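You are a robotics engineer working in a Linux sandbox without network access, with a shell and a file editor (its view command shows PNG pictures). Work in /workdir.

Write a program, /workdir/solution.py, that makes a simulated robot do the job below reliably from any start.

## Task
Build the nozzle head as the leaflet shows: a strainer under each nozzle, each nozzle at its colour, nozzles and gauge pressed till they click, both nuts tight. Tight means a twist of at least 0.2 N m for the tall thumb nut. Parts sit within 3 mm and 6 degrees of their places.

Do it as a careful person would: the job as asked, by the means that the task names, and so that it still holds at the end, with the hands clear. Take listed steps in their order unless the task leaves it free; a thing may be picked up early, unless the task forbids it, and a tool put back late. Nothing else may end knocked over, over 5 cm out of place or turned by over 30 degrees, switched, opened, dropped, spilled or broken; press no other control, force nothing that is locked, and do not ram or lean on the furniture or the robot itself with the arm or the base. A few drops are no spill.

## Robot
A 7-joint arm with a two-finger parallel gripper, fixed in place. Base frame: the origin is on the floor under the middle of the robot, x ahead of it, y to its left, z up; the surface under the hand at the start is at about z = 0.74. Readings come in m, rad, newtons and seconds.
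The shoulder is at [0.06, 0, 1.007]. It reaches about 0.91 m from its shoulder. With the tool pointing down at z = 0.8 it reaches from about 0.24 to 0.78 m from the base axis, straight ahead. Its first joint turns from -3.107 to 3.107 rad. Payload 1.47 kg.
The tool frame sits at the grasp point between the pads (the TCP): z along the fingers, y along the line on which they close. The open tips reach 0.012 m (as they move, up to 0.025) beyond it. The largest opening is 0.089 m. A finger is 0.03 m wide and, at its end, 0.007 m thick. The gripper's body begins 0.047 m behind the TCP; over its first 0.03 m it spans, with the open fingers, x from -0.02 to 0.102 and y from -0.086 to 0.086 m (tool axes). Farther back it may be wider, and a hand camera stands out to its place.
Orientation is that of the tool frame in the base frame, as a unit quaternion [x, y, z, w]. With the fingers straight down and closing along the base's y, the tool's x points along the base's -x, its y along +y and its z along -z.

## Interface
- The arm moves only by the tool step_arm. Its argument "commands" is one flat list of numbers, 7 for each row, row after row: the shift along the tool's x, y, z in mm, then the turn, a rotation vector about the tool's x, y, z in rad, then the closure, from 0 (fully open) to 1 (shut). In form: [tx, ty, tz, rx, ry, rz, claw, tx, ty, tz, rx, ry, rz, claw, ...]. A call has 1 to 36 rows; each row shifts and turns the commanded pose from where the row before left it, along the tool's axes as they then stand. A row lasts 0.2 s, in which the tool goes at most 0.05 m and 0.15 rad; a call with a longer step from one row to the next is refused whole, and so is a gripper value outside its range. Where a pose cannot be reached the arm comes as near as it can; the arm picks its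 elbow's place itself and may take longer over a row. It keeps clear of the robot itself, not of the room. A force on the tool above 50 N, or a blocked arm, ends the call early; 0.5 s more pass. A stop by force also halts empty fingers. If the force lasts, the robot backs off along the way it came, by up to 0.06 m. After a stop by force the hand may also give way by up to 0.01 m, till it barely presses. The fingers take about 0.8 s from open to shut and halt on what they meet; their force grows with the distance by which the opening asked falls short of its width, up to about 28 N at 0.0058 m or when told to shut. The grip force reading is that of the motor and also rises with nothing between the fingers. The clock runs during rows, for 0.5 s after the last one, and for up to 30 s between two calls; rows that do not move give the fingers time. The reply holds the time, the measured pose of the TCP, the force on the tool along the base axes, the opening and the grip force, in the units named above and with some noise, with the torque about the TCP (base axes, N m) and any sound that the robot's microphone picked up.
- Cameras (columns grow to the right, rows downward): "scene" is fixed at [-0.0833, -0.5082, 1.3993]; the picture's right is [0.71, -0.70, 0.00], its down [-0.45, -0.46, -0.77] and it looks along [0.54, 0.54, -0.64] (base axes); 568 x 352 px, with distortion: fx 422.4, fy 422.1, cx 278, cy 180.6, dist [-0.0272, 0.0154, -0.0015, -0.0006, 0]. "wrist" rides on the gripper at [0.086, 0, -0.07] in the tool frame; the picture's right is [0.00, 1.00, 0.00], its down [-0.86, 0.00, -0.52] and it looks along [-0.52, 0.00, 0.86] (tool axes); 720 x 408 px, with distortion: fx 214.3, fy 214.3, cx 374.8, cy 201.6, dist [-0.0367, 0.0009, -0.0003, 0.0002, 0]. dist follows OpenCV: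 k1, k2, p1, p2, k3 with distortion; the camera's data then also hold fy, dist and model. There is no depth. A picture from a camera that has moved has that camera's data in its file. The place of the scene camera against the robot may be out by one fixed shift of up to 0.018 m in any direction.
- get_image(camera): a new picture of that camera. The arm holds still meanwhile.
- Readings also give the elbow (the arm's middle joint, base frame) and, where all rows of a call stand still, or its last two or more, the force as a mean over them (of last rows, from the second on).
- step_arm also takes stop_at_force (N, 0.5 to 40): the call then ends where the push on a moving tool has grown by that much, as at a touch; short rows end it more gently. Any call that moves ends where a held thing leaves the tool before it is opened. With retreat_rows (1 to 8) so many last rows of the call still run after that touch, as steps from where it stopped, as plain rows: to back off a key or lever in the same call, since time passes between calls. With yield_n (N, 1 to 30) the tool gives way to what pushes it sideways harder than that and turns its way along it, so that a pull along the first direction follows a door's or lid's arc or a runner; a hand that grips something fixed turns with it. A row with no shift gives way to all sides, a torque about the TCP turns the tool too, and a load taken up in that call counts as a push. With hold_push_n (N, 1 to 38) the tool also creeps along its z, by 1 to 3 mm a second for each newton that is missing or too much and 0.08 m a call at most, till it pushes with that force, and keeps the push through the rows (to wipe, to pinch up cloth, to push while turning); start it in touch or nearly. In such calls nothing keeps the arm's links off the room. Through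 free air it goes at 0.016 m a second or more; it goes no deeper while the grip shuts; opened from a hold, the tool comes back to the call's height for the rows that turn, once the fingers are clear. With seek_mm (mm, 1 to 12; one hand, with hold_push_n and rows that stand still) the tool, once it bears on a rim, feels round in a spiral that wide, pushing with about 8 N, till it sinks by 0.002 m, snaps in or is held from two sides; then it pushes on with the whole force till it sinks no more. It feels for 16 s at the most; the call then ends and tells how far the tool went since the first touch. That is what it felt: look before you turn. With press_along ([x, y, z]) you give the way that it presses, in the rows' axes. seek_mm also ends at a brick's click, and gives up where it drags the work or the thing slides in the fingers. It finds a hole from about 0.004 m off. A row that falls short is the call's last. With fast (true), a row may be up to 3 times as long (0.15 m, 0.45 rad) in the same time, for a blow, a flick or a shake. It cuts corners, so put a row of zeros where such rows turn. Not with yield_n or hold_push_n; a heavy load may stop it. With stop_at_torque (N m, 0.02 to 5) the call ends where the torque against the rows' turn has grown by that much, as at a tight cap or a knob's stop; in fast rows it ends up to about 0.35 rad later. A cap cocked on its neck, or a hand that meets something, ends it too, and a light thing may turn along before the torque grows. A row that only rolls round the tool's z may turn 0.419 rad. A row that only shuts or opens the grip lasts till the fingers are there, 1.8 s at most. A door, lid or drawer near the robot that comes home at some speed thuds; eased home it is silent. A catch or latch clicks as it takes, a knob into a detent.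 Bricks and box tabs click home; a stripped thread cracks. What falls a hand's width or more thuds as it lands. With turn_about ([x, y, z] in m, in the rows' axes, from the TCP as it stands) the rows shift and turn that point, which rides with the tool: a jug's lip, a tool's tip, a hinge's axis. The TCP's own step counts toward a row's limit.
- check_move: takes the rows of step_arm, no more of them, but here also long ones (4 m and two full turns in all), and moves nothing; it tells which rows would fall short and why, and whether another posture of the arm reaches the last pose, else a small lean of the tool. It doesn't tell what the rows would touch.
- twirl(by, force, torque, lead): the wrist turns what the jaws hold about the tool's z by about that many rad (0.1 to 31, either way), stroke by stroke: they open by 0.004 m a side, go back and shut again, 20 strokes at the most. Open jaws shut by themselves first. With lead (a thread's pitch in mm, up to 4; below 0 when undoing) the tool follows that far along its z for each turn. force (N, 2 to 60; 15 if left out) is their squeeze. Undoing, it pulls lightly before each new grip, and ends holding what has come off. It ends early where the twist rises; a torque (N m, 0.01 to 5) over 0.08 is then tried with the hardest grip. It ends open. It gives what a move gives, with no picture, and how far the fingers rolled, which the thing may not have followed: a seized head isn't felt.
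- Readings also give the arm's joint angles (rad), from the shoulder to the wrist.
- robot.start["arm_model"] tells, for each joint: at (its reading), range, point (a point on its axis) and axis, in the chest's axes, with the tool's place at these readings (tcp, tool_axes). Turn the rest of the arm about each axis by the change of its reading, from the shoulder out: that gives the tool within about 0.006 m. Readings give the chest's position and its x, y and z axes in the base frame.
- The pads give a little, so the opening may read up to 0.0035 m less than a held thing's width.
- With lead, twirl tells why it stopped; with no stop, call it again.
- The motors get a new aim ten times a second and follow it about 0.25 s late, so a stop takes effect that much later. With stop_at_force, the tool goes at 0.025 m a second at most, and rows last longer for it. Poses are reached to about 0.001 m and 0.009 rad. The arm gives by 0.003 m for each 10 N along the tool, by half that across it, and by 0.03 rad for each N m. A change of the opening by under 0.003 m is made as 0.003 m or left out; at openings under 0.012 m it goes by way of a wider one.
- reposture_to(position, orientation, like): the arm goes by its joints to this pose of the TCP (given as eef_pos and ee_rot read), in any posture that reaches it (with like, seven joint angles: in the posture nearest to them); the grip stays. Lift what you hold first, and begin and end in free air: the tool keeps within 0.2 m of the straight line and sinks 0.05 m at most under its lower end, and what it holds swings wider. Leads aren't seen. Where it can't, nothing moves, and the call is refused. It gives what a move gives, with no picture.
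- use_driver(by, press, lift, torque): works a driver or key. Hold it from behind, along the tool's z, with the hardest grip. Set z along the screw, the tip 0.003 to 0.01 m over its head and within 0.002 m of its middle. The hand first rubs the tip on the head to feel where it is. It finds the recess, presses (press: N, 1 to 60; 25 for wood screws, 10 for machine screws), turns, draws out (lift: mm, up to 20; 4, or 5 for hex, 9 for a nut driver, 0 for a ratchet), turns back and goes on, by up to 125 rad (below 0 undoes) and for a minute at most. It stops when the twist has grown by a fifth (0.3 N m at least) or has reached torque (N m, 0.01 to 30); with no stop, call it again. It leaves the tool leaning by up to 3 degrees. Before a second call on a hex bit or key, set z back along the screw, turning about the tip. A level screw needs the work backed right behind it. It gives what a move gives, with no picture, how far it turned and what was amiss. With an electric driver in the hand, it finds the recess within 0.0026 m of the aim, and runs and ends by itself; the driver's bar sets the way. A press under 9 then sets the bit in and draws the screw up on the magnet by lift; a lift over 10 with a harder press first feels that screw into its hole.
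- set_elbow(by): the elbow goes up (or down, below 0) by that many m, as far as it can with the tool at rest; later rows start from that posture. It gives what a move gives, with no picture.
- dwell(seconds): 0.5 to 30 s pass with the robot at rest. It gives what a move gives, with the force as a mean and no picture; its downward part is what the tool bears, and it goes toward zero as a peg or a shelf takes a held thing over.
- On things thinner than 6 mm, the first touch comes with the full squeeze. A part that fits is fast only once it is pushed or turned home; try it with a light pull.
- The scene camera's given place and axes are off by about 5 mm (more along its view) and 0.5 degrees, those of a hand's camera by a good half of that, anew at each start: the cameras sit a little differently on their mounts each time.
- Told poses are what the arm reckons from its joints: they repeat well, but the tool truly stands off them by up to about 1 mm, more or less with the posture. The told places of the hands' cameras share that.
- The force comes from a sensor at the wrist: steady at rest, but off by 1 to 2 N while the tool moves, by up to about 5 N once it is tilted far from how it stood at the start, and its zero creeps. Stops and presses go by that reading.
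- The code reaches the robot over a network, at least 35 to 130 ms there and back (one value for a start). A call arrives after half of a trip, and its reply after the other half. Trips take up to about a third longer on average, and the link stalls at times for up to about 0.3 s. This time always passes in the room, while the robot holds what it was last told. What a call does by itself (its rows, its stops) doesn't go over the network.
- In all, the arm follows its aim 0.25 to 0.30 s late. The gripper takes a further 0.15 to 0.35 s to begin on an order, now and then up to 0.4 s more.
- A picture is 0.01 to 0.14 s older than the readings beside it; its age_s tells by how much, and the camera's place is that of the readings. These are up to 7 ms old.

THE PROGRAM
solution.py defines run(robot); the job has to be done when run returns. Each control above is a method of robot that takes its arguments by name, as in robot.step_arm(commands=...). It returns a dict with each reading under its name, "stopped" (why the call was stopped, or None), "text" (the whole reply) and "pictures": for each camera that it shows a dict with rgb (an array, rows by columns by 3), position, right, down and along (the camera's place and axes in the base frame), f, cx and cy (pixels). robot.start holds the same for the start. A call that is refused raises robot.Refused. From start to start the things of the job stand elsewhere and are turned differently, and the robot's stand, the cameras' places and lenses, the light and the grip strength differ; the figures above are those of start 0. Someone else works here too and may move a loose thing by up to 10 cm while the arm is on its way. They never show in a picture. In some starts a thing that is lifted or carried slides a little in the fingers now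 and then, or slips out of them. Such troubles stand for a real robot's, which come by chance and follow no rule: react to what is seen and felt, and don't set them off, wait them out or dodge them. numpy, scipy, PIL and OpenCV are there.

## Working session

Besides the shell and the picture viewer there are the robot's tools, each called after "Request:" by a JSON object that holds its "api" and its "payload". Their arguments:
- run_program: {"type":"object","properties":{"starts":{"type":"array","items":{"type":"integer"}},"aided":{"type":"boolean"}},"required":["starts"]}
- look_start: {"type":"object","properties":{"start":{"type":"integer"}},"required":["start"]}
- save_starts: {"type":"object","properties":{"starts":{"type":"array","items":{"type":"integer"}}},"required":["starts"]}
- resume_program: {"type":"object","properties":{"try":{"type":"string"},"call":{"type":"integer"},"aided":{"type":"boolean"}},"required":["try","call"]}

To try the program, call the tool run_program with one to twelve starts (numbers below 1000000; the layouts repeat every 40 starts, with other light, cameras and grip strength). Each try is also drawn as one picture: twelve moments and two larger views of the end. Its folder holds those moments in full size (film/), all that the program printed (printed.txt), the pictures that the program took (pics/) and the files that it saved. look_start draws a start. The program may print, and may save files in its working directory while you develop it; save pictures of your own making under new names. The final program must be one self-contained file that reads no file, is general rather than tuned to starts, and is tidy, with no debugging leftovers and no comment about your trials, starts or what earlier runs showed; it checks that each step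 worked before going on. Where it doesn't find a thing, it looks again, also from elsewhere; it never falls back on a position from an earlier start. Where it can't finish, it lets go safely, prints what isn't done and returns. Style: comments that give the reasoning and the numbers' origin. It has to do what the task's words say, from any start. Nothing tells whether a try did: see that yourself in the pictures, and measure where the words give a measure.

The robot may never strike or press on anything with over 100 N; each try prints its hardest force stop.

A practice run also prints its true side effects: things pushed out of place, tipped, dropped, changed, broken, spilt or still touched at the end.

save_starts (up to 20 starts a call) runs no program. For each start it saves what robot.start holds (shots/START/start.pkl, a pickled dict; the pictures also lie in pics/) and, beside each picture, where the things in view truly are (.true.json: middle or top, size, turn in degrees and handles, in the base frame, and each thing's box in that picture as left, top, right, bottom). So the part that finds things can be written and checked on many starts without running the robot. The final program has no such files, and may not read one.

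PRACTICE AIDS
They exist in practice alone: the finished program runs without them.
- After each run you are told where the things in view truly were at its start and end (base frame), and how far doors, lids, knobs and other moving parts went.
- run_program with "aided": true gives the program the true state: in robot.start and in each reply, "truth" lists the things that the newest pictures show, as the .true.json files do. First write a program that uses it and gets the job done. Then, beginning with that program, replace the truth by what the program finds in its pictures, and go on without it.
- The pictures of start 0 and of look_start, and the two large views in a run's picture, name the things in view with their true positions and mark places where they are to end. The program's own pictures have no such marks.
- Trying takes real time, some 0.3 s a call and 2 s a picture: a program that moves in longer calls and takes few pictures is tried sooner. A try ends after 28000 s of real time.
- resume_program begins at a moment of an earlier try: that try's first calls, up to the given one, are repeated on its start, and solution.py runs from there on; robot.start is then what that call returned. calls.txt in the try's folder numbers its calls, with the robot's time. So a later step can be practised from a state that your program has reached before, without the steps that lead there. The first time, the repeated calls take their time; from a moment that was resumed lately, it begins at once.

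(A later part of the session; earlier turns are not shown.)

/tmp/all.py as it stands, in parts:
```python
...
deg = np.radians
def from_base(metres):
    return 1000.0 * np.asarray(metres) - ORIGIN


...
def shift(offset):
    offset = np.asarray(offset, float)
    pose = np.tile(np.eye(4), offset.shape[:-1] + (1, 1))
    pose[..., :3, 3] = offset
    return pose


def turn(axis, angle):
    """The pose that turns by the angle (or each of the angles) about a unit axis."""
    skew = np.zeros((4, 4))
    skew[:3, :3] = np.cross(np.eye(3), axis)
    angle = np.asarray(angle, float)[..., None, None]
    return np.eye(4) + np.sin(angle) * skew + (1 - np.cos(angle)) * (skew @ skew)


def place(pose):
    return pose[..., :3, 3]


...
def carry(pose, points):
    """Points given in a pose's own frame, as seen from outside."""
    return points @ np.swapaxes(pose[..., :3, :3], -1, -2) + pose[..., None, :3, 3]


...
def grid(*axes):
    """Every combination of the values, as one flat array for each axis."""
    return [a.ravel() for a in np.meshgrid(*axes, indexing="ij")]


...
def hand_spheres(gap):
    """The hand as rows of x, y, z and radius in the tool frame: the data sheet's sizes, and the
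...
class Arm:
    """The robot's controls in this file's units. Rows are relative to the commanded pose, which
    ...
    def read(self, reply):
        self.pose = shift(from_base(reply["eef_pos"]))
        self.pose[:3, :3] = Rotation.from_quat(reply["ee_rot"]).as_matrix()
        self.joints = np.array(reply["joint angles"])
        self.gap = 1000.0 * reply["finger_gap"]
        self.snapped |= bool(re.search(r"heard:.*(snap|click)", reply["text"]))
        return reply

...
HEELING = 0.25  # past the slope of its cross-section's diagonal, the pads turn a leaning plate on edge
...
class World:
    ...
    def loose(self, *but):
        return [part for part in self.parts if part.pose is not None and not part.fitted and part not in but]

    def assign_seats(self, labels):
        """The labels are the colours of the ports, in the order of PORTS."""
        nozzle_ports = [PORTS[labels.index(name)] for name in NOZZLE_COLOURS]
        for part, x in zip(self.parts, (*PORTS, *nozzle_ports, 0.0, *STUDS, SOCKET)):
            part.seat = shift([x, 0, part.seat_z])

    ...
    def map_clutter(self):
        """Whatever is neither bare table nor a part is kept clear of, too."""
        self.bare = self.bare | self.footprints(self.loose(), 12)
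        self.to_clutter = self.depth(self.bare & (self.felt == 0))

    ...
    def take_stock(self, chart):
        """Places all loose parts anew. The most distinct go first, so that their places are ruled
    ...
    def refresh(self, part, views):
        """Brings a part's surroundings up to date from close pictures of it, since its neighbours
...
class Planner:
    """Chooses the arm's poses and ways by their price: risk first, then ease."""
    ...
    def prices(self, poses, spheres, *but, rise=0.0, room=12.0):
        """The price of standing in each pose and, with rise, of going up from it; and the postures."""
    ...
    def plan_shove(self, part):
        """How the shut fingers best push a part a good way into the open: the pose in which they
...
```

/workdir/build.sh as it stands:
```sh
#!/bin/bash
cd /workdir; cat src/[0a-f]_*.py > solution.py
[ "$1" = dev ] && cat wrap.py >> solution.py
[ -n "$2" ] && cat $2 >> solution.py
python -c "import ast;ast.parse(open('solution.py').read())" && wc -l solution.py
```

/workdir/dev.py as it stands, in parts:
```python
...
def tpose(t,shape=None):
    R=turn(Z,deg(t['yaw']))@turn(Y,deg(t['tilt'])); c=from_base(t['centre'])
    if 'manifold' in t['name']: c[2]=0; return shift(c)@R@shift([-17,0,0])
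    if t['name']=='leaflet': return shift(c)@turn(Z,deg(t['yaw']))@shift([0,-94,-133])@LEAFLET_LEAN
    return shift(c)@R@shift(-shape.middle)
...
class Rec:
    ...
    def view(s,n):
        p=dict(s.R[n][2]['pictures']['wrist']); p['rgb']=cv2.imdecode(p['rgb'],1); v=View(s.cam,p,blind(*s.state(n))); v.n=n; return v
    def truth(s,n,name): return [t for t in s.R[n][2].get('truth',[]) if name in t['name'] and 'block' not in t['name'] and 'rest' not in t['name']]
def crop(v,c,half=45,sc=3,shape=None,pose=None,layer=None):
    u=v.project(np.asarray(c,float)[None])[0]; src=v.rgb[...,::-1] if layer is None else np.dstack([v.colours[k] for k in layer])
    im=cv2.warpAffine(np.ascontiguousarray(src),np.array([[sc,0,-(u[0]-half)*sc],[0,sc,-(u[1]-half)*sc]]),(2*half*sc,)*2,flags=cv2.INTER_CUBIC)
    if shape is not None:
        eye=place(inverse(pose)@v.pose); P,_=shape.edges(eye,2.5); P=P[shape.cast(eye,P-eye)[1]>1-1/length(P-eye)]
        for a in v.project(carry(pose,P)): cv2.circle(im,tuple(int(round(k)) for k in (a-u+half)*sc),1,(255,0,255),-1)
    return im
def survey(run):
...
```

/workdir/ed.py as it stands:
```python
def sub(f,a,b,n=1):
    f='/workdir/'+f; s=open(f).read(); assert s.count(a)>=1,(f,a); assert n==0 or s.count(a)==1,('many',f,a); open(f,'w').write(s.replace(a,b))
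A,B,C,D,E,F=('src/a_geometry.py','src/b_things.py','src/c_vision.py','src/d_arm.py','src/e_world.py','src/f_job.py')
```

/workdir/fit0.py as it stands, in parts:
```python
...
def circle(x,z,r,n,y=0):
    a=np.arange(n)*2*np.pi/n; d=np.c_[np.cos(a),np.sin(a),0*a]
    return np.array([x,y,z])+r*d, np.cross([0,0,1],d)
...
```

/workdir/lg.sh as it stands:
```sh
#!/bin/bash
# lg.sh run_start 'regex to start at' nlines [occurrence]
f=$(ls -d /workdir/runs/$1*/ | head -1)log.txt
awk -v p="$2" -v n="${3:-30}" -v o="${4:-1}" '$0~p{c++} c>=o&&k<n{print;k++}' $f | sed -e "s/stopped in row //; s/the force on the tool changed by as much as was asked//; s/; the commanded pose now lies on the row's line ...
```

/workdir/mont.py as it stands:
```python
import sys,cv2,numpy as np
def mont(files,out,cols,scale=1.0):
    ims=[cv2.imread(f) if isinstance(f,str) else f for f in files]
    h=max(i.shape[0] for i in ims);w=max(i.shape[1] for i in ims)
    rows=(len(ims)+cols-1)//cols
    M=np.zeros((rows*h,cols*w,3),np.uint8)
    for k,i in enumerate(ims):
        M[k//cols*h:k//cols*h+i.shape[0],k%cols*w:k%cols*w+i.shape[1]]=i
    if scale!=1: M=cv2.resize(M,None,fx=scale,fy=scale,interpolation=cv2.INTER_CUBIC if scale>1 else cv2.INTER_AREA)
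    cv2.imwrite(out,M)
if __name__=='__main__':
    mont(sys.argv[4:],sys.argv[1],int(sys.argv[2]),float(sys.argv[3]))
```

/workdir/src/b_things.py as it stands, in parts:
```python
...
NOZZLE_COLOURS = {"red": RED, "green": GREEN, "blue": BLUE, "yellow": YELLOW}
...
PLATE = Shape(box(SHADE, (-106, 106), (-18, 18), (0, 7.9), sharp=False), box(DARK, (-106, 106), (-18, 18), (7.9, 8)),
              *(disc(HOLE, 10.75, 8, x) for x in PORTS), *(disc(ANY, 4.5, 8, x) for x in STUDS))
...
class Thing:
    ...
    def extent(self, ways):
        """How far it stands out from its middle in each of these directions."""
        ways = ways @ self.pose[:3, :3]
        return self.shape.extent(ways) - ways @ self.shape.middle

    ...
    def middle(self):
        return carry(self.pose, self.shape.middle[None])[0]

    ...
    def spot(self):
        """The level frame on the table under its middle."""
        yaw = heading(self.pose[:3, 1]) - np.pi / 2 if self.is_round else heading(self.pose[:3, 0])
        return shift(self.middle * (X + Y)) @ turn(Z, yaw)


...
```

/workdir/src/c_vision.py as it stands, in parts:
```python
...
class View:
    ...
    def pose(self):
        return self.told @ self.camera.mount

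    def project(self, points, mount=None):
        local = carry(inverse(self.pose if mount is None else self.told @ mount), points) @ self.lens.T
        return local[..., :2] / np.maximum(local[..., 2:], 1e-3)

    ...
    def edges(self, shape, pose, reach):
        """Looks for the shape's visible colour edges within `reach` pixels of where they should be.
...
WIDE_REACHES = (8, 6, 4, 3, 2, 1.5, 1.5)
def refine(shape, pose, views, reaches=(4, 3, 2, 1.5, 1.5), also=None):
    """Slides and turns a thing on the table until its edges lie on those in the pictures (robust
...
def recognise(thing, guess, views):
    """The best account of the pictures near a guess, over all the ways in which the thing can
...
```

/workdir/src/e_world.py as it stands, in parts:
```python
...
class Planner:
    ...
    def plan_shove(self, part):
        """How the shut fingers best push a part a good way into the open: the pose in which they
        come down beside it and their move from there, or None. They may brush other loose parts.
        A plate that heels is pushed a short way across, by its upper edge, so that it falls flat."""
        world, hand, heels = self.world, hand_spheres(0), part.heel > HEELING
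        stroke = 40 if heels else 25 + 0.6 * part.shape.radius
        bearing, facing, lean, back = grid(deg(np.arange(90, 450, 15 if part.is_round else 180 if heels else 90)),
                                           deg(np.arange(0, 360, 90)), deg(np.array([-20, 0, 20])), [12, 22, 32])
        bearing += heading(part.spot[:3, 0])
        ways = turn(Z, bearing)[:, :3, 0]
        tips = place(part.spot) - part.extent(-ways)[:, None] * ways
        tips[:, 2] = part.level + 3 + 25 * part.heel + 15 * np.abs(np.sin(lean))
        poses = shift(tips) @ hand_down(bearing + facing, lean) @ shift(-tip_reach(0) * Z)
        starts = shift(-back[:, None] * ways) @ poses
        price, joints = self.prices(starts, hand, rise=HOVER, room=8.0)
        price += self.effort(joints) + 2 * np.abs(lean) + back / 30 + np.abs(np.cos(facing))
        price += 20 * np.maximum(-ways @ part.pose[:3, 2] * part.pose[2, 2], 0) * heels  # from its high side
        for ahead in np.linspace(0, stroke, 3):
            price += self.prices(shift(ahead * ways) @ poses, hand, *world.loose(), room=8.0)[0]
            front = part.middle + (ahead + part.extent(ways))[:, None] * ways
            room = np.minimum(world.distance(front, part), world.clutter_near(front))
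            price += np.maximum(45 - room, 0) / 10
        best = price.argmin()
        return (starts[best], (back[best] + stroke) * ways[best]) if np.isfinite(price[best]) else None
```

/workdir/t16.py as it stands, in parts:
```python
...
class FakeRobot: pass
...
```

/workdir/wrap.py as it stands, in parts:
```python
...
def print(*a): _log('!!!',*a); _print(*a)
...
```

```bash
cd /workdir; ./lg.sh 032_start152 'DROP' 70 2 | grep -v -E "dwell|reposture" | head -60; ls runs/032_start152 | head; sed -n 1,60p dev.py
```

```text
[105 172s] DROP [494. 340. 134.]
[106 174s] step_arm {} | None ['heard: thud'] z 136.9 gap 44.5 F [-0. -0. 0.]
[107 175s] trouble the keeper plate has slipped
[107 175s] recover
[108 177s] ===== plate round 2 try 1
[116 187s] recognise keeper plate f0 0.14 at [500. 333. 4.] tilt 0 err [ 4.6 -42.7 -7. ] ttilt 19 dyaw -0.0
[116 187s] recognise keeper plate f0 0.14 at [499. 334. 4.] tilt 0 err [ 4. -42.2 -7. ] ttilt 19 dyaw -0.1
[116 187s] sightings keeper plate [(0.4, 490, 370, 18), (0.19, 475, 399, 16)]
[124 207s] recognise keeper plate f0 0.33 at [494. 375. 4.] tilt 0 err [-1.2 -1.5 -7. ] ttilt 19 dyaw 179.3
[124 207s] recognise keeper plate f16 0.12 at [484. 365. 34.] tilt 90 err [-10.8 -10.6 23. ] ttilt 19 dyaw 177.0
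[124 207s] recognise keeper plate f0 0.41 at [495. 376. 10.] tilt 20 err [-0.3 -0.4 -1.4] ttilt 19 dyaw 179.5
[124 207s] recognise keeper plate f16 0.35 at [497. 378. 20.] tilt 0 err [2.4 2.4 9. ] ttilt 19 dyaw 179.5
[124 207s] refresh
[124 207s] plan_fitting inf None
[124 207s] plan_staging inf None
[124 207s] PINCH inf None
[124 207s] !!! Trying again: the keeper plate cannot be reached.
[124 207s] recover
[125 214s] ===== plate round 2 try 2
[133 224s] recognise keeper plate f0 0.36 at [495. 376. 10.] tilt 19 err [-0.4 -0.5 -1.3] ttilt 19 dyaw 179.5
[133 224s] refresh
[133 224s] plan_fitting inf None
[133 224s] plan_staging inf None
[133 224s] PINCH inf None
[133 224s] !!! Trying again: the keeper plate cannot be reached.
[133 224s] recover
[134 228s] ===== plate round 2 try 3
[188 281s] sightings keeper plate [(0.23, 92, 645, 18), (0.18, 94, 682, 18), (0.17, 113, 673, 4)]
[188 281s] sightings red nozzle [(0.73, -25, 547, 11)]
[188 281s] sightings green nozzle [(0.76, 37, 641, 11)]
[188 281s] sightings blue nozzle [(0.7, 23, 420, 11)]
[188 281s] sightings yellow nozzle [(0.74, 105, 558, 21), (0.53, 287, 172, 21), (0.45, 401, 215, 21)]
[188 281s] sightings thumb nut [(0.8, 398, 214, 13), (0.74, 292, 168, 13)]
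[188 281s] sightings gauge [(0.55, 613, 253, 20)]
[188 281s] sightings strainer [(0.61, 39, 560, 13), (0.51, 255, 806, 13), (0.5, 251, 688, 13), (0.23, 639, 269, 6), (0.16, 499, 279, 6)]
[188 281s] sightings keeper plate [(0.23, 92, 645, 18), (0.18, 94, 682, 18), (0.17, 113, 673, 4)]
[195 320s] recognise keeper plate f0 0.10 at [ 88. 648. 18.] tilt 90 err [-407.1 271.8 7. ] ttilt 19 dyaw 177.7
[195 320s] recognise keeper plate f16 0.07 at [ 67. 674. 32.] tilt 0 err [-427.7 297.7 21. ] ttilt 19 dyaw 179.4
[195 320s] sightings keeper plate [(0.19, 94, 665, 34), (0.19, 108, 661, 20), (0.18, 195, 432, 34)]
[195 320s] sightings keeper plate [(0.15, 193, 434, 83)]
[246 403s] sightings keeper plate []
[246 403s] sightings red nozzle [(0.76, -25, 547, 11)]
[246 403s] sightings green nozzle [(0.78, 36, 641, 11)]
[246 403s] sightings blue nozzle [(0.74, 23, 419, 11)]
[246 403s] sightings yellow nozzle [(0.76, 105, 559, 21), (0.5, 293, 160, 21), (0.46, 402, 214, 21)]
[246 403s] sightings thumb nut [(0.83, 398, 214, 13), (0.75, 293, 168, 13)]
[246 403s] sightings gauge [(0.61, 614, 255, 20), (0.2, -301, 703, 20)]
[246 403s] sightings strainer [(0.7, 164, 582, 13), (0.67, 39, 560, 13), (0.6, 251, 687, 13), (0.53, 255, 804, 13), (0.22, -295, 682, 21), (0.21, -310, 685, 13), (0.19, 423, 3
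[246 403s] sightings keeper plate []
[246 403s] sightings keeper plate [(0.18, 247, 400, 43)]
[253 441s] recognise keeper plate f0 0.17 at [241. 394. 32.] tilt 32 err [-253.7 18.2 21.1] ttilt 19 dyaw -158.4
[253 441s] recognise keeper plate f16 0.17 at [247. 400. 42.] tilt 33 err [-248.5 24.1 31. ] ttilt 19 dyaw -166.5
[253 441s] recognise keeper plate f44 0.16 at [238. 389. 47.] tilt 74 err [-257.3 12.9 36.2] ttilt 19 dyaw -156.4
[253 441s] sightings keeper plate [(0.18, 238, 406, 57)]
[260 472s] recognise keeper plate f0 0.11 at [236. 401. 18.] tilt 90 err [-258.8 25. 7. ] ttilt 19 dyaw -171.2
[260 472s] recognise keeper plate f16 0.13 at [236. 401. 38.] tilt 47 err [-259.2 24.8 27.2] ttilt 19 dyaw -178.3
[260 472s] recognise keeper plate f44 0.25 at [229. 402. 62.] tilt 90 err [-266.3 25.6 51. ] ttilt 19 dyaw -171.2
[260 472s] recognise keeper plate f0 0.15 at [223. 395. 15.] tilt 38 err [-271.6 19.3 4.4] ttilt 19 dyaw -171.4
[260 472s] recognise keeper plate f16 0.17 at [226. 395. 32.] tilt 0 err [-269. 18.6 21. ] ttilt 19 dyaw -171.1
[260 472s] recognise keeper plate f44 0.14 at [227. 395. 54.] tilt 13 err [-267.9 18.5 43.4] ttilt 19 dyaw -171.3
calls.txt
film
film.png
log.txt
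pics
printed.txt
rec.pkl
solution.py
import pickle,glob,time,json
src=''.join(open(f).read() for f in sorted(glob.glob('/workdir/src/[a-f]_*.py')))
open('/tmp/all.py','w').write(src)
exec(compile(src,'/tmp/all.py','exec'))
from mont import mont
np.set_printoptions(suppress=True,linewidth=170,precision=2)
T0=pickle.load(open('/workdir/truth0.pkl','rb'))
def blind(pose,gap):
    S=hand_spheres(gap); return np.c_[carry(pose,S[:,:3]),S[:,3]]
def load(s,run='016'):
    D=pickle.load(open(f'/workdir/runs/{run}_start{s}/survey.pkl','rb'))['views']
    cam=Camera()
    V=[View(cam,d['pic'],blind(d['pose'],d['gap'])) for d in D]
    for v,d in zip(V,D): v.tag=d['tag']
    cam.learn_table([v for v in V if v.tag=='s1'])
    return cam,V
def tpose(t,shape=None):
    R=turn(Z,deg(t['yaw']))@turn(Y,deg(t['tilt'])); c=from_base(t['centre'])
    if 'manifold' in t['name']: c[2]=0; return shift(c)@R@shift([-17,0,0])
    if t['name']=='leaflet': return shift(c)@turn(Z,deg(t['yaw']))@shift([0,-94,-133])@LEAFLET_LEAN
    return shift(c)@R@shift(-shape.middle)
def draw_edges(v,shape,pose,sc=2,reach=1.5):
    im=cv2.resize(v.rgb[...,::-1],None,fx=sc,fy=sc,interpolation=cv2.INTER_CUBIC)
    P,n,q,w=v.edges(shape,pose,reach); u=v.project(carry(pose,P))
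    for a,b,ww,nn in zip(u,q,w,n): cv2.circle(im,tuple(int(k) for k in (a+.5)*sc),1,(0,255,0) if ww>0.2 and abs((a-b)@nn)<.6 else (0,0,255),-1)
    lo=np.maximum(u.min(0)-15,0)*sc; hi=(u.max(0)+15)*sc
    return im[int(lo[1]):int(hi[1]),int(lo[0]):int(hi[0])]
class Rec:
    def __init__(s,run):
        s.dir=f'/workdir/runs/{run}'
        s.R=[r for r in pickle.load(open(s.dir+'/rec.pkl','rb')) if not isinstance(r[2],str)]
        s.cam=Camera(); s.pics=[n for n,r in enumerate(s.R) if r[0]=='get_image']
        s.cam.learn_table([s.view(n) for n in s.pics[:10]])
        near=[s.view(n) for n in s.pics[10:14]]; b=s.truth(s.pics[10],'manifold')
        if b: s.cal=calibrate([tpose(b[0])],near)
    def state(s,n):
        while 'eef_pos' not in s.R[n][2]: n-=1
        r=s.R[n][2]; P=shift(from_base(r['eef_pos'])); P[:3,:3]=Rotation.from_quat(r['ee_rot']).as_matrix(); return P,r['finger_gap']*1000
    def view(s,n):
        p=dict(s.R[n][2]['pictures']['wrist']); p['rgb']=cv2.imdecode(p['rgb'],1); v=View(s.cam,p,blind(*s.state(n))); v.n=n; return v
    def truth(s,n,name): return [t for t in s.R[n][2].get('truth',[]) if name in t['name'] and 'block' not in t['name'] and 'rest' not in t['name']]
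def crop(v,c,half=45,sc=3,shape=None,pose=None,layer=None):
    u=v.project(np.asarray(c,float)[None])[0]; src=v.rgb[...,::-1] if layer is None else np.dstack([v.colours[k] for k in layer])
    im=cv2.warpAffine(np.ascontiguousarray(src),np.array([[sc,0,-(u[0]-half)*sc],[0,sc,-(u[1]-half)*sc]]),(2*half*sc,)*2,flags=cv2.INTER_CUBIC)
    if shape is not None:
        eye=place(inverse(pose)@v.pose); P,_=shape.edges(eye,2.5); P=P[shape.cast(eye,P-eye)[1]>1-1/length(P-eye)]
        for a in v.project(carry(pose,P)): cv2.circle(im,tuple(int(round(k)) for k in (a-u+half)*sc),1,(255,0,255),-1)
    return im
def survey(run):
    r=Rec(run); w=World(); L=open(r.dir+'/log.txt').read().splitlines()
    n1,n2,n3=[int(next(l for l in L if k in l)[1:4]) for k in ('sightings leaflet','calib','sightings keeper')]
    r.cam.mount=np.eye(4)
    s1=[r.view(n) for n in r.pics if n<=n1]; near=[r.view(n) for n in r.pics if n1<n<=n2]; s2=[r.view(n) for n in r.pics if n2<n<=n3]
    ch=Chart(s1); w.map_table(ch)
    for th in (w.leaflet,w.bar): th.pose=w.sightings(th,ch)[0][1]
    for v in near: v.hide(carry(w.leaflet.pose,LEAFLET_OUTLINE))
    sc,w.bar.pose=calibrate(w.bar.pose@PORT_SLIPS,near)
    r.lsc,w.leaflet.pose=recognise(w.leaflet,w.leaflet.pose@inverse(LEAFLET_LEAN),s1); w.easel.pose=w.leaflet.pose
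    r.sheet=carry(w.leaflet.pose,LEAFLET_OUTLINE)
    for v in s1+near+s2: v.hide(r.sheet)
```

```bash
cd /workdir; export OMP_NUM_THREADS=1 OPENBLAS_NUM_THREADS=1; cat > t107.py <<'E'
from dev import *
r=Rec('032_start152')
ns=[n for n in r.pics if 108<=n<=133]
ims=[cv2.resize(r.view(n).rgb[...,::-1],None,fx=1,fy=1) for n in ns][:6]
while len(ims)%2: ims.append(0*ims[0])
cv2.imwrite('o.png',np.vstack([np.hstack(ims[i:i+2]) for i in range(0,len(ims),2)])); print(ns)
for t in r.R[ns[-1]][2]['truth']: print(t['name'],from_base(t['centre']).round(),t['yaw'],t['tilt'])
E
python t107.py
```

```text
[111, 116, 119, 124, 128, 133]
manifold bar [216. 380.  36.] 146.0 0
thimble strainer [ 39. 561.  13.] 77.0 0
thimble strainer [254. 806.  13.] 164.0 0
thimble strainer [251. 688.  13.] -150.0 0
thimble strainer [164. 582.  13.] -163.0 0
keeper plate [495. 376.  11.] -43.0 19
green nozzle [ 35. 641.  11.] -127.0 98
red nozzle [-25. 547.  11.] -39.0 98
blue nozzle [ 24. 420.  11.] 163.0 98
yellow nozzle [105. 559.  21.] -78.0 0
tall thumb nut [293. 168.  13.] 89.0 0
tall thumb nut [399. 214.  13.] -46.0 0
test gauge [614. 255.  20.] 160.0 0
keeper plate rest [460. 346.   6.] -40.0 0
leaflet [479. 557. 133.] -45.0 0
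gauge block [453. 145.  11.] -45.0 0
```

View /workdir/o.png

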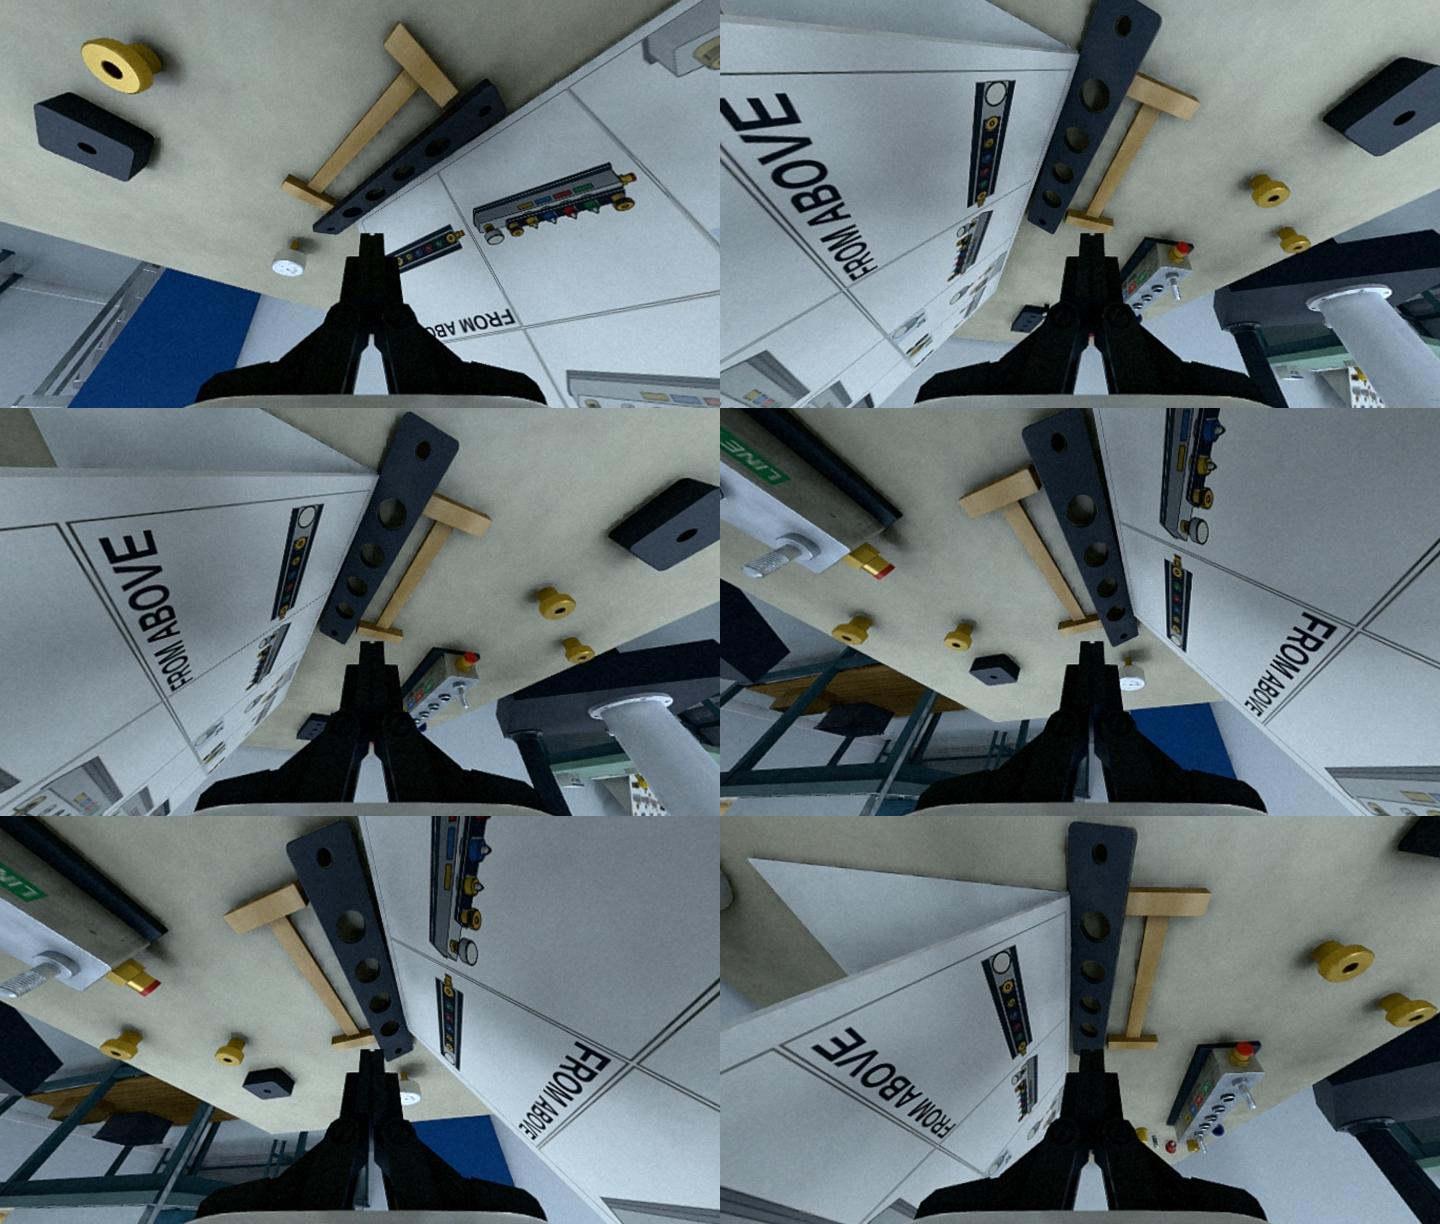

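```bash
cd /workdir; export OMP_NUM_THREADS=1 OPENBLAS_NUM_THREADS=1; cp -r src src_v7; cat > e7.py <<'E'
from ed import *
sub(E,'''        A plate that heels is pushed a short way across, by its upper edge, so that it falls flat."""
        world, hand, heels = self.world, hand_spheres(0), part.heel > HEELING
        stroke = 40 if heels else 25 + 0.6 * part.shape.radius
        bearing, facing, lean, back = grid(deg(np.arange(90, 450, 15 if part.is_round else 180 if heels else 90)),
''','''        A plate that heels is best pushed a short way across, by its upper edge, so that it falls flat."""
        world, hand = self.world, hand_spheres(0)
        bearing, facing, lean, back = grid(deg(np.arange(0, 360, 15 if part.is_round else 90)),
''')
sub(E,'''        tips = place(part.spot) - part.extent(-ways)[:, None] * ways
        tips[:, 2] = part.level + 3 + 25 * part.heel + 15 * np.abs(np.sin(lean))
''','''        heel = part.heel * np.abs(ways @ part.spot[:3, 1])
        stroke = np.where(heel > HEELING, 40, 25 + 0.6 * part.shape.radius)
        tips = place(part.spot) - part.extent(-ways)[:, None] * ways
        tips[:, 2] = part.level + 3 + 25 * heel + 15 * np.abs(np.sin(lean))
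''')
sub(E,'''        price += 20 * np.maximum(-ways @ part.pose[:3, 2] * part.pose[2, 2], 0) * heels  # from its high side
        for ahead in np.linspace(0, stroke, 3):
            price += self.prices(shift(ahead * ways) @ poses, hand, *world.loose(), room=8.0)[0]
''','''        if part.heel > HEELING:  # from its high side or, failing that, along its length
            price += 60 * np.maximum(-ways @ part.pose[:3, 2] * part.pose[2, 2], 0) + 10 * (heel < HEELING)
        for ahead in np.linspace(0, stroke, 3):
            price += self.prices(shift(ahead[:, None] * ways) @ poses, hand, *world.loose(), room=8.0)[0]
''')
sub(E,'''(back[best] + stroke) * ways[best])''','''(back + stroke)[best] * ways[best])''')
E
python e7.py; ./build.sh; cat > t108.py <<'E'
from dev import *
from t16 import FakeRobot,lean
for run,close in (('032_start152',(128,133)),('031_start120',(137,141)),('030_start138',(411,415))):
    r,w,ch=survey(run); w.take_stock(ch); w.map_clutter(); w.assign_seats(list(NOZZLE_COLOURS))
    V=[r.view(n) for n in close]
    t=[t for v in V for t in r.truth(v.n,'keeper plate')][-1]
    w.plate.pose=shift(from_base(t['centre']))@turn(Z,deg(t['yaw']))@shift(-PLATE.middle)
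    s,w.plate.pose=recognise(w.plate,w.plate.spot,V); w.refresh(w.plate,V); print(run,'close %.2f'%s,w.plate.middle.round(),'heel %.2f'%w.plate.heel,flush=True)
    fr=FakeRobot(); fr.start=r.R[0][2]; pl=Planner(Arm(fr),w)
    sh=pl.plan_shove(w.plate); print('   shove',sh and ((carry(sh[0],np.array([[0,0,24.6]]))[0]-w.plate.middle*[1,1,0]).round(),sh[1].round()),'normal',w.plate.pose[:3,2],'x',w.plate.pose[:3,0],flush=True)
    for p in (w.nozzles[0],w.nuts[0],w.gauge): sh=pl.plan_shove(p); print('   ',p.name,sh and sh[1].round(),flush=True)
E
timeout 570 python t108.py; ./lg.sh 032_start137 'DROP' 400 1 | grep -E "=====|recognise keeper|sightings keeper|!!!|HELD" | head -70
```

```text
1993 solution.py
032_start152 close 0.37 [495. 376.  10.] heel 0.33
   shove (array([ 93., -88.,   7.]), array([-81.,  77.,   0.])) normal [0.22 0.25 0.94] x [ 0.73 -0.69  0.01]
    red nozzle [-25. -58.   0.]
    thumb nut [-30. -53.   0.]
    gauge [-34. -59.   0.]
031_start120 close 0.47 [ 558. -187.   18.] heel 1.00
   shove (array([-22.,  14.,  28.]), array([ 52., -34.,   0.])) normal [-0.84  0.54  0.  ] x [-0.54 -0.84  0.  ]
    red nozzle [ 4. 63.  0.]
    thumb nut [-30.  53.   0.]
    gauge [-18.  65.   0.]
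030_start138 close 0.58 [555. 321.  10.] heel 0.41
   shove (array([-11., -39.,  18.]), array([17., 60.,  0.])) normal [0.11 0.4  0.91] x [ 0.96 -0.27 -0.  ]
    red nozzle [-27. -57.   0.]
    thumb nut [-53.  30.   0.]
    gauge [-17. -65.   0.]
[ 89 155s] ===== plate round 1 try 1
[ 96 163s] recognise keeper plate f0 0.18 at [608. 289. 20.] tilt 5 err [ 18.3 -25.2 4.7] ttilt 4 dyaw 179.4
[ 96 163s] recognise keeper plate f0 0.34 at [589. 317. 16.] tilt 0 err [-1.5 2.8 1. ] ttilt 4 dyaw 178.9
[105 178s] HELD round 1 tries 1 took 23
[109 183s] ===== plate round 2 try 1
[116 192s] recognise keeper plate f0 0.06 at [527. 433. 4.] tilt 0 err [-11.3 33.2 -11. ] ttilt 3 dyaw 20.3
[116 192s] recognise keeper plate f0 0.09 at [493. 455. 4.] tilt 0 err [-45.4 54.9 -11. ] ttilt 3 dyaw 22.1
[116 192s] recognise keeper plate f16 0.07 at [494. 464. 20.] tilt 0 err [-43.7 64.1 5. ] ttilt 3 dyaw 19.5
[116 192s] sightings keeper plate [(0.24, 537, 401, 16), (0.17, 553, 372, 16)]
[123 212s] recognise keeper plate f0 0.29 at [537. 401. 14.] tilt 4 err [-1.4 1. -1. ] ttilt 3 dyaw -0.4
[123 212s] sightings keeper plate []
[123 212s] sightings keeper plate []
[177 285s] sightings keeper plate [(0.33, 130, 648, 18), (0.23, 536, 400, 16)]
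[177 285s] sightings keeper plate [(0.33, 130, 648, 18), (0.23, 536, 400, 16)]
[184 325s] recognise keeper plate f0 0.09 at [157. 627. 16.] tilt 0 err [-380.8 227.3 1. ] ttilt 3 dyaw -162.7
[184 325s] recognise keeper plate f16 0.07 at [121. 648. 32.] tilt 28 err [-417.4 248.2 16.8] ttilt 3 dyaw -160.9
[184 325s] recognise keeper plate f0 0.10 at [157. 625. 40.] tilt 59 err [-381.3 225.1 24.8] ttilt 3 dyaw -135.9
[184 325s] recognise keeper plate f16 0.09 at [148. 627. 34.] tilt 90 err [-389.7 226.9 19. ] ttilt 3 dyaw -163.2
[191 340s] recognise keeper plate f0 0.31 at [537. 401. 13.] tilt 5 err [-1.3 0.6 -1.9] ttilt 3 dyaw 179.8
[200 355s] HELD round 2 tries 1 took 172
[204 360s] ===== plate round 3 try 1
[210 367s] recognise keeper plate f0 0.53 at [517. 348. 10.] tilt 4 err [-1. 0.6 -0.9] ttilt 4 dyaw 0.4
[210 367s] recognise keeper plate f0 0.53 at [517. 348. 10.] tilt 4 err [-0.9 0.7 -0.9] ttilt 4 dyaw 0.5
[219 384s] HELD round 3 tries 1 took 23
[223 391s] ===== plate round 4 try 1
[230 398s] recognise keeper plate f0 0.28 at [559. 319. 15.] tilt 3 err [-0.9 1.3 -0.3] ttilt 3 dyaw 179.8
[230 398s] recognise keeper plate f16 0.27 at [559. 323. 20.] tilt 0 err [-1. 5. 5.] ttilt 3 dyaw 178.9
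[230 398s] recognise keeper plate f0 0.28 at [559. 319. 15.] tilt 3 err [-0.9 1.3 -0.3] ttilt 3 dyaw 179.8
[230 398s] recognise keeper plate f16 0.27 at [559. 319. 15.] tilt 3 err [-0.9 1.4 -0.2] ttilt 3 dyaw 179.7
[230 398s] sightings keeper plate [(0.33, 574, 288, 17), (0.29, 559, 319, 15)]
[236 418s] recognise keeper plate f0 0.35 at [560. 320. 16.] tilt 0 err [-0.1 2.1 1. ] ttilt 3 dyaw -2.0
[236 418s] recognise keeper plate f16 0.23 at [561. 323. 20.] tilt 0 err [1.2 4.8 5. ] ttilt 3 dyaw -1.9
[236 418s] recognise keeper plate f0 0.44 at [559. 319. 14.] tilt 3 err [-0.8 1. -0.9] ttilt 3 dyaw -0.5
[236 418s] recognise keeper plate f16 0.52 at [557. 319. 39.] tilt 61 err [-2.5 0.9 24.1] ttilt 3 dyaw -4.5
[242 431s] !!! Trying again: the keeper plate is no longer where it was.
[243 433s] ===== plate round 4 try 2
[250 442s] recognise keeper plate f0 0.23 at [559. 319. 13.] tilt 4 err [-0.5 0.9 -2.1] ttilt 3 dyaw -0.5
[250 442s] recognise keeper plate f16 0.23 at [559. 319. 13.] tilt 4 err [-0.8 0.8 -2.1] ttilt 3 dyaw -0.3
[250 442s] sightings keeper plate [(0.24, 559, 319, 13)]
[250 442s] sightings keeper plate []
[250 442s] sightings keeper plate [(0.15, 369, 414, 67)]
[301 522s] sightings keeper plate [(0.33, 130, 648, 18), (0.28, 153, 629, 18), (0.26, 558, 319, 16)]
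[301 522s] sightings keeper plate [(0.33, 130, 648, 18), (0.28, 153, 629, 18), (0.26, 558, 319, 16)]
[308 561s] recognise keeper plate f0 0.09 at [127. 649. 44.] tilt 19 err [-433. 331.3 28.9] ttilt 3 dyaw -154.9
[308 561s] recognise keeper plate f16 0.09 at [126. 648. 69.] tilt 21 err [-434. 330. 54.] ttilt 3 dyaw -157.5
[315 573s] recognise keeper plate f0 0.08 at [157. 629. 10.] tilt 6 err [-402.6 310.8 -5.2] ttilt 3 dyaw -155.8
[315 573s] recognise keeper plate f16 0.11 at [148. 629. 44.] tilt 59 err [-411.5 310.7 29.1] ttilt 3 dyaw -156.1
[322 585s] recognise keeper plate f0 0.17 at [560. 319. 13.] tilt 4 err [-0.5 0.7 -1.8] ttilt 3 dyaw 179.2
[322 585s] recognise keeper plate f16 0.16 at [560. 319. 13.] tilt 3 err [-0.5 0.7 -1.9] ttilt 3 dyaw 179.3
[322 585s] sightings keeper plate [(0.16, 256, 485, 34)]
[322 585s] sightings keeper plate [(0.16, 224, 485, 84)]
[373 667s] sightings keeper plate [(0.22, 560, 319, 11), (0.2, 128, 671, 18), (0.15, 543, 351, 16)]
[373 667s] sightings keeper plate [(0.22, 560, 319, 11), (0.2, 128, 671, 18), (0.15, 543, 351, 16)]
[380 706s] recognise keeper plate f0 0.38 at [559. 319. 14.] tilt 4 err [-1.1 0.8 -1. ] ttilt 3 dyaw 179.6
[380 706s] recognise keeper plate f16 0.35 at [559. 319. 14.] tilt 3 err [-1.1 0.8 -1.2] ttilt 3 dyaw 179.5
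[388 720s] HELD round 4 tries 2 took 329
[392 726s] ===== plate round 5 try 1
[399 735s] recognise keeper plate f0 0.11 at [588. 383. 18.] tilt 90 err [-25.1 19.9 7. ] ttilt 25 dyaw -0.1
[399 735s] sightings keeper plate [(0.22, 604, 369, 19)]
[399 735s] sightings keeper plate [(0.17, 417, 2, 52), (0.15, 378, 428, 59)]
[399 735s] sightings keeper plate []
[453 808s] sightings keeper plate [(0.35, 613, 365, 10), (0.16, 597, 395, 18)]
[453 808s] sightings keeper plate [(0.35, 613, 365, 10), (0.31, 130, 648, 18), (0.16, 597, 395, 18)]
[462 853s] recognise keeper plate f0 0.26 at [611. 365. 10.] tilt 26 err [-1.6 1.8 -1.1] ttilt 25 dyaw -180.0
[469 864s] recognise keeper plate f0 0.10 at [125. 655. 34.] tilt 3 err [-488.1 292. 22.8] ttilt 25 dyaw -138.8
[469 864s] recognise keeper plate f16 0.10 at [114. 641. 20.] tilt 31 err [-498.8 278.4 9.3] ttilt 25 dyaw -137.8
[469 864s] recognise keeper plate f0 0.15 at [126. 655. 16.] tilt 0 err [-487.2 292. 5. ] ttilt 25 dyaw -138.4
[469 864s] recognise keeper plate f16 0.13 at [127. 656. 20.] tilt 0 err [-486.4 293.2 9. ] ttilt 25 dyaw -138.4
[469 864s] sightings keeper plate [(0.17, 140, 622, 51), (0.15, 128, 633, 34)]
[469 864s] sightings keeper plate [(0.19, 414, 467, 86)]
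```

```bash
cd /workdir; for d in runs/02[5-9]_start* runs/03[0-2]_start*; do [ -f $d/log.txt ] && echo "$(grep -m3 -E 'recognise keeper plate f0' $d/log.txt | head -1 | sed -E 's/.*f0 ([0-9.]+).*/\1/') $d"; done | sort -n | head -20; echo; for d in runs/02[5-9]_start* runs/03[0-2]_start*; do [ -f $d/log.txt ] && echo "$(grep -m1 -E 'calib' $d/log.txt | cut -c1-100) $d"; done | sort -k4 -n | head -8
```

```text
 runs/026_start12
 runs/026_start13
 runs/026_start16
 runs/026_start18
 runs/027_start13
 runs/027_start29
 runs/027_start30
 runs/027_start37
0.32 runs/026_start10
0.33 runs/031_start137
0.34 runs/032_start137
0.45 runs/028_start104
0.46 runs/030_start132
0.47 runs/025_start7
0.48 runs/027_start34
0.48 runs/030_start137
0.48 runs/032_start151
0.49 runs/026_start23
0.49 runs/031_start130
0.51 runs/030_start134

[ 30    38s] calib 0.60 [-1.1  1.2 -5.5] moved [ 1. -0.  0.] runs/027_start16
[ 30    42s] calib 0.67 [-1.2  1.1 -5.7] moved [ 1. -0.  0.] runs/026_start16
[ 32    47s] calib 0.73 [-0.8  2.2  4. ] moved [-1.  1.  0.] runs/026_start22
[ 32    48s] calib 0.76 [-1.   0.5 -1.1] moved [2. 0. 0.] runs/027_start38
[ 32    51s] calib 0.72 [1.9 2.3 5.6] moved [-3.  0.  0.] runs/026_start21
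[ 33    47s] calib 0.67 [ 2.   1.4 -2.2] moved [-1. -1.  0.] runs/027_start13
[ 33    48s] calib 0.80 [1.1 0.9 2.3] moved [-2.  1.  0.] runs/027_start37
[ 33    51s] calib 0.69 [ 2.4  1.2 -2. ] moved [-2. -2.  0.] runs/026_start13
```

```bash
cd /workdir; export OMP_NUM_THREADS=1 OPENBLAS_NUM_THREADS=1; grep -m6 -E 'recognise keeper|calib' runs/032_start137/log.txt;  grep -m4 -E 'recognise keeper|calib' runs/026_start10/log.txt; cat > t109.py <<'E'
from dev import *
import re
ims=[]
for run in ('032_start137','032_start151','032_start120'):
    r=Rec(run); L=open(r.dir+'/log.txt').read().splitlines(); n=int(next(l for l in L if 'recognise keeper plate f0' in l)[1:4])
    V=[r.view(k) for k in r.pics if k<=n][-2:]
    t=[t for v in V for t in r.truth(v.n,'keeper plate')][-1]; s,p=refine(PLATE,tpose(t,PLATE),V,WIDE_REACHES); print(run,s,np.exp(r.cam.table_light))
    for v in V:
        a=crop(v,carry(p,PLATE.middle[None])[0],half=110,sc=2); 
        P,nn,q,w=v.edges(PLATE,p,1.5); u=v.project(carry(p,P)); c=v.project(carry(p,PLATE.middle[None]))[0]; b=a.copy()
        for x,y,ww,m in zip(u,q,w,nn): cv2.circle(b,tuple(int(round(k)) for k in (x-c+110)*2),1,(0,255,0) if ww>0.2 and abs((x-y)@m)<1 else (255,0,255) if ww>.2 else (0,0,255),-1)
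        ims+=[a,b]
cv2.imwrite('o.png',np.vstack([np.hstack(ims[i:i+4]) for i in range(0,len(ims),4)]))
E
python t109.py
```

```text
[ 49    68s] calib 0.56 [-0.7  0.  -5.9] moved [4. 1. 0.]
[ 76   136s] recognise keeper plate f0 0.34 at [551. 363.  14.] tilt 1 err [-0.6  0.9 -1.6] ttilt 0 dyaw 179.9
[ 96   163s] recognise keeper plate f0 0.18 at [608. 289.  20.] tilt 5 err [ 18.3 -25.2   4.7] ttilt 4 dyaw 179.4
[ 96   163s] recognise keeper plate f0 0.34 at [589. 317.  16.] tilt 0 err [-1.5  2.8  1. ] ttilt 4 dyaw 178.9
[116   192s] recognise keeper plate f0 0.06 at [527. 433.   4.] tilt 0 err [-11.3  33.2 -11. ] ttilt 3 dyaw 20.3
[116   192s] recognise keeper plate f0 0.09 at [493. 455.   4.] tilt 0 err [-45.4  54.9 -11. ] ttilt 3 dyaw 22.1
[ 36    56s] calib 0.65 [-0.3  5.7 -1.4] moved [-1.  3.  0.]
[360   617s] recognise keeper plate f0 0.32 at [601. 251.  16.] tilt 0 err [-0.7  0.4  0. ] ttilt 0 dyaw -179.5
[379   642s] recognise keeper plate f0 0.10 at [428. 458.   4.] tilt 0 err [-43.5 -28.5   0. ] ttilt 180 dyaw -2.9
[379   642s] recognise keeper plate f16 0.11 at [419. 455.  32.] tilt 0 err [-51.7 -31.9  28. ] ttilt 180 dyaw 0.1
032_start137 0.3050469903645804 136.52109
032_start151 0.4799163277358521 149.26938
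032_start120 0.6031646149010477 123.07913
```

View /workdir/o.png

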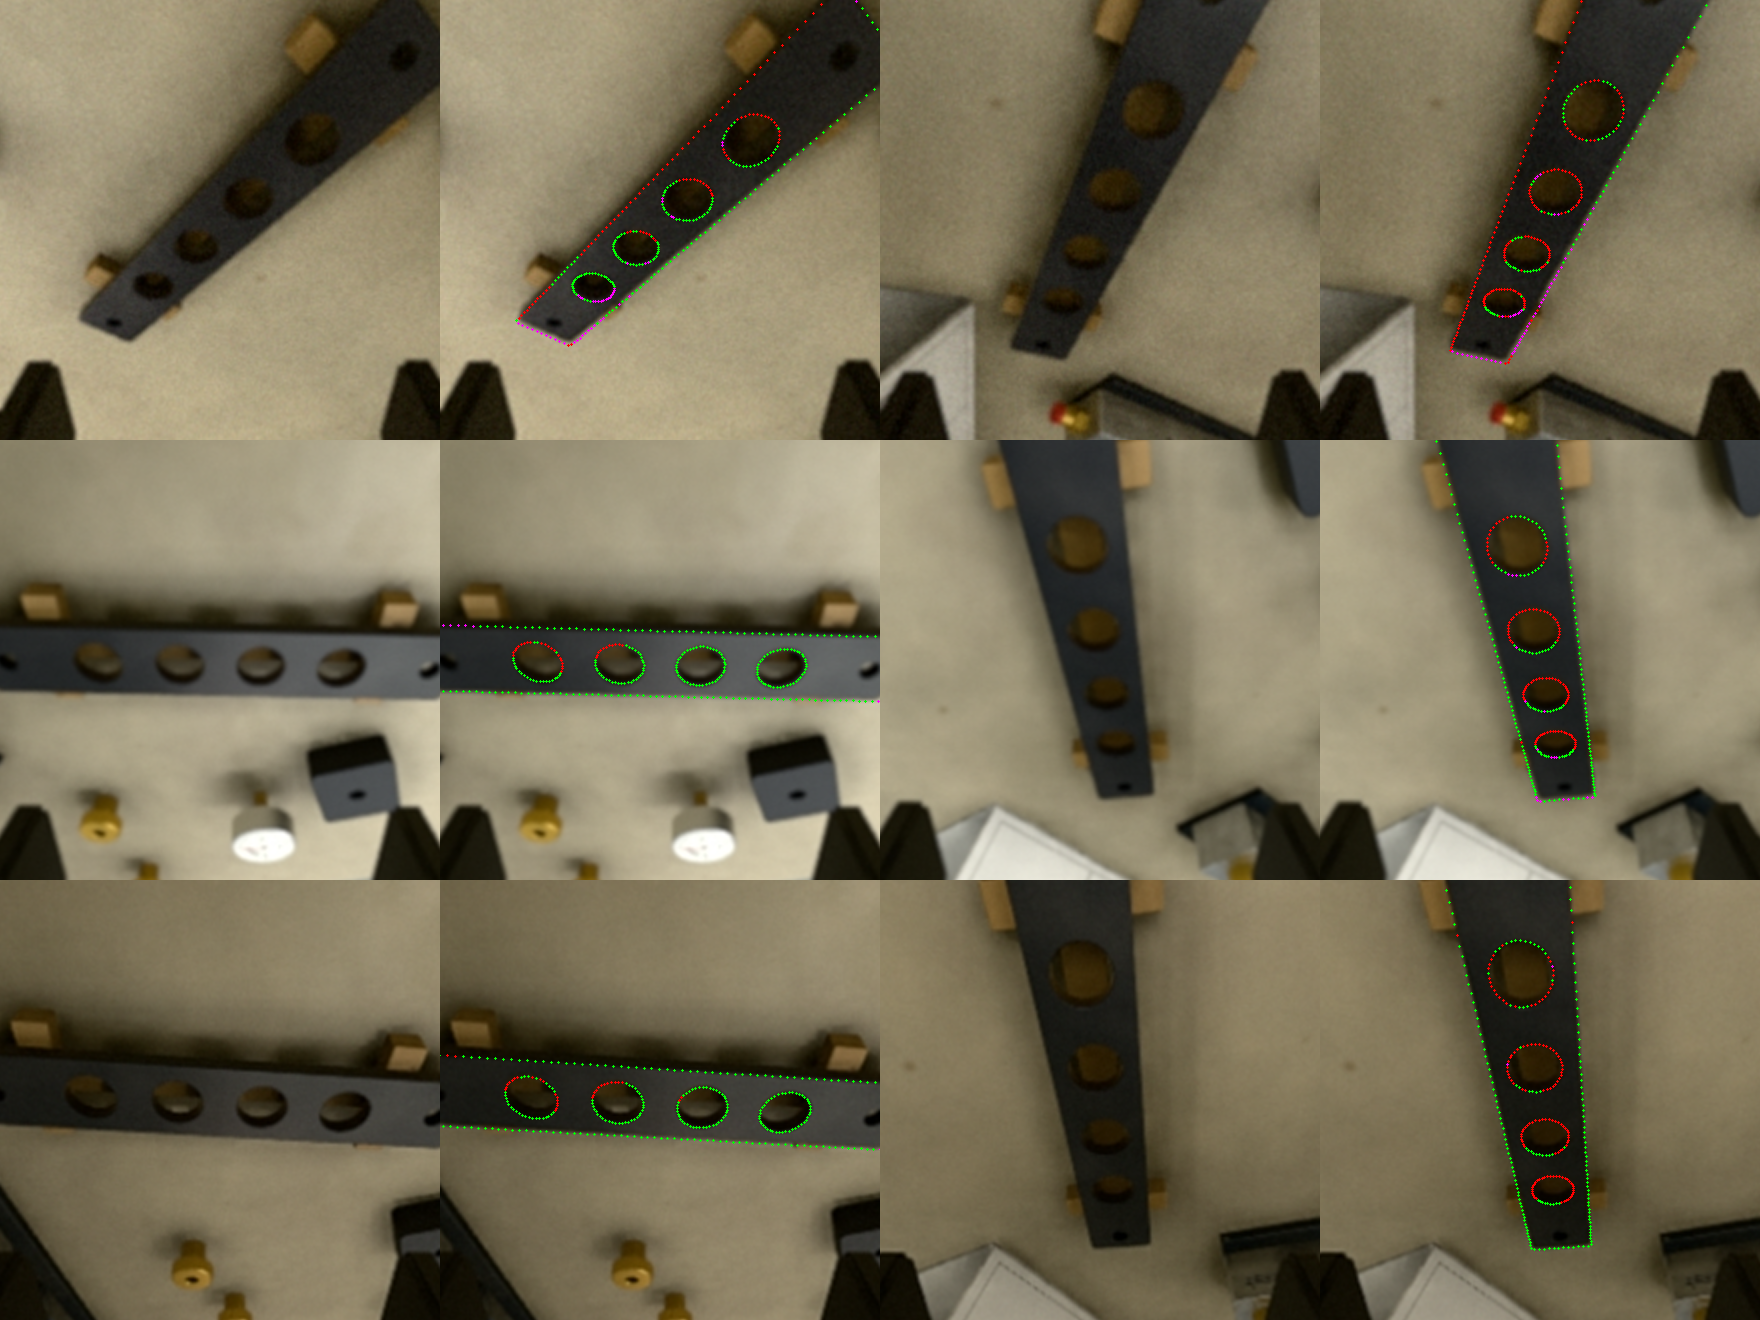

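```bash
cd /workdir; ./build.sh; awk 'length>120' solution.py; grep -n -i -E "truth|open\(|pickle|_log|debug" solution.py; cp solution.py solution_v8.py; cp -r src src_v8; python -m pyflakes solution.py 2>&1 | head
```

```text
1993 solution.py
python3.13: No module named pyflakes
```

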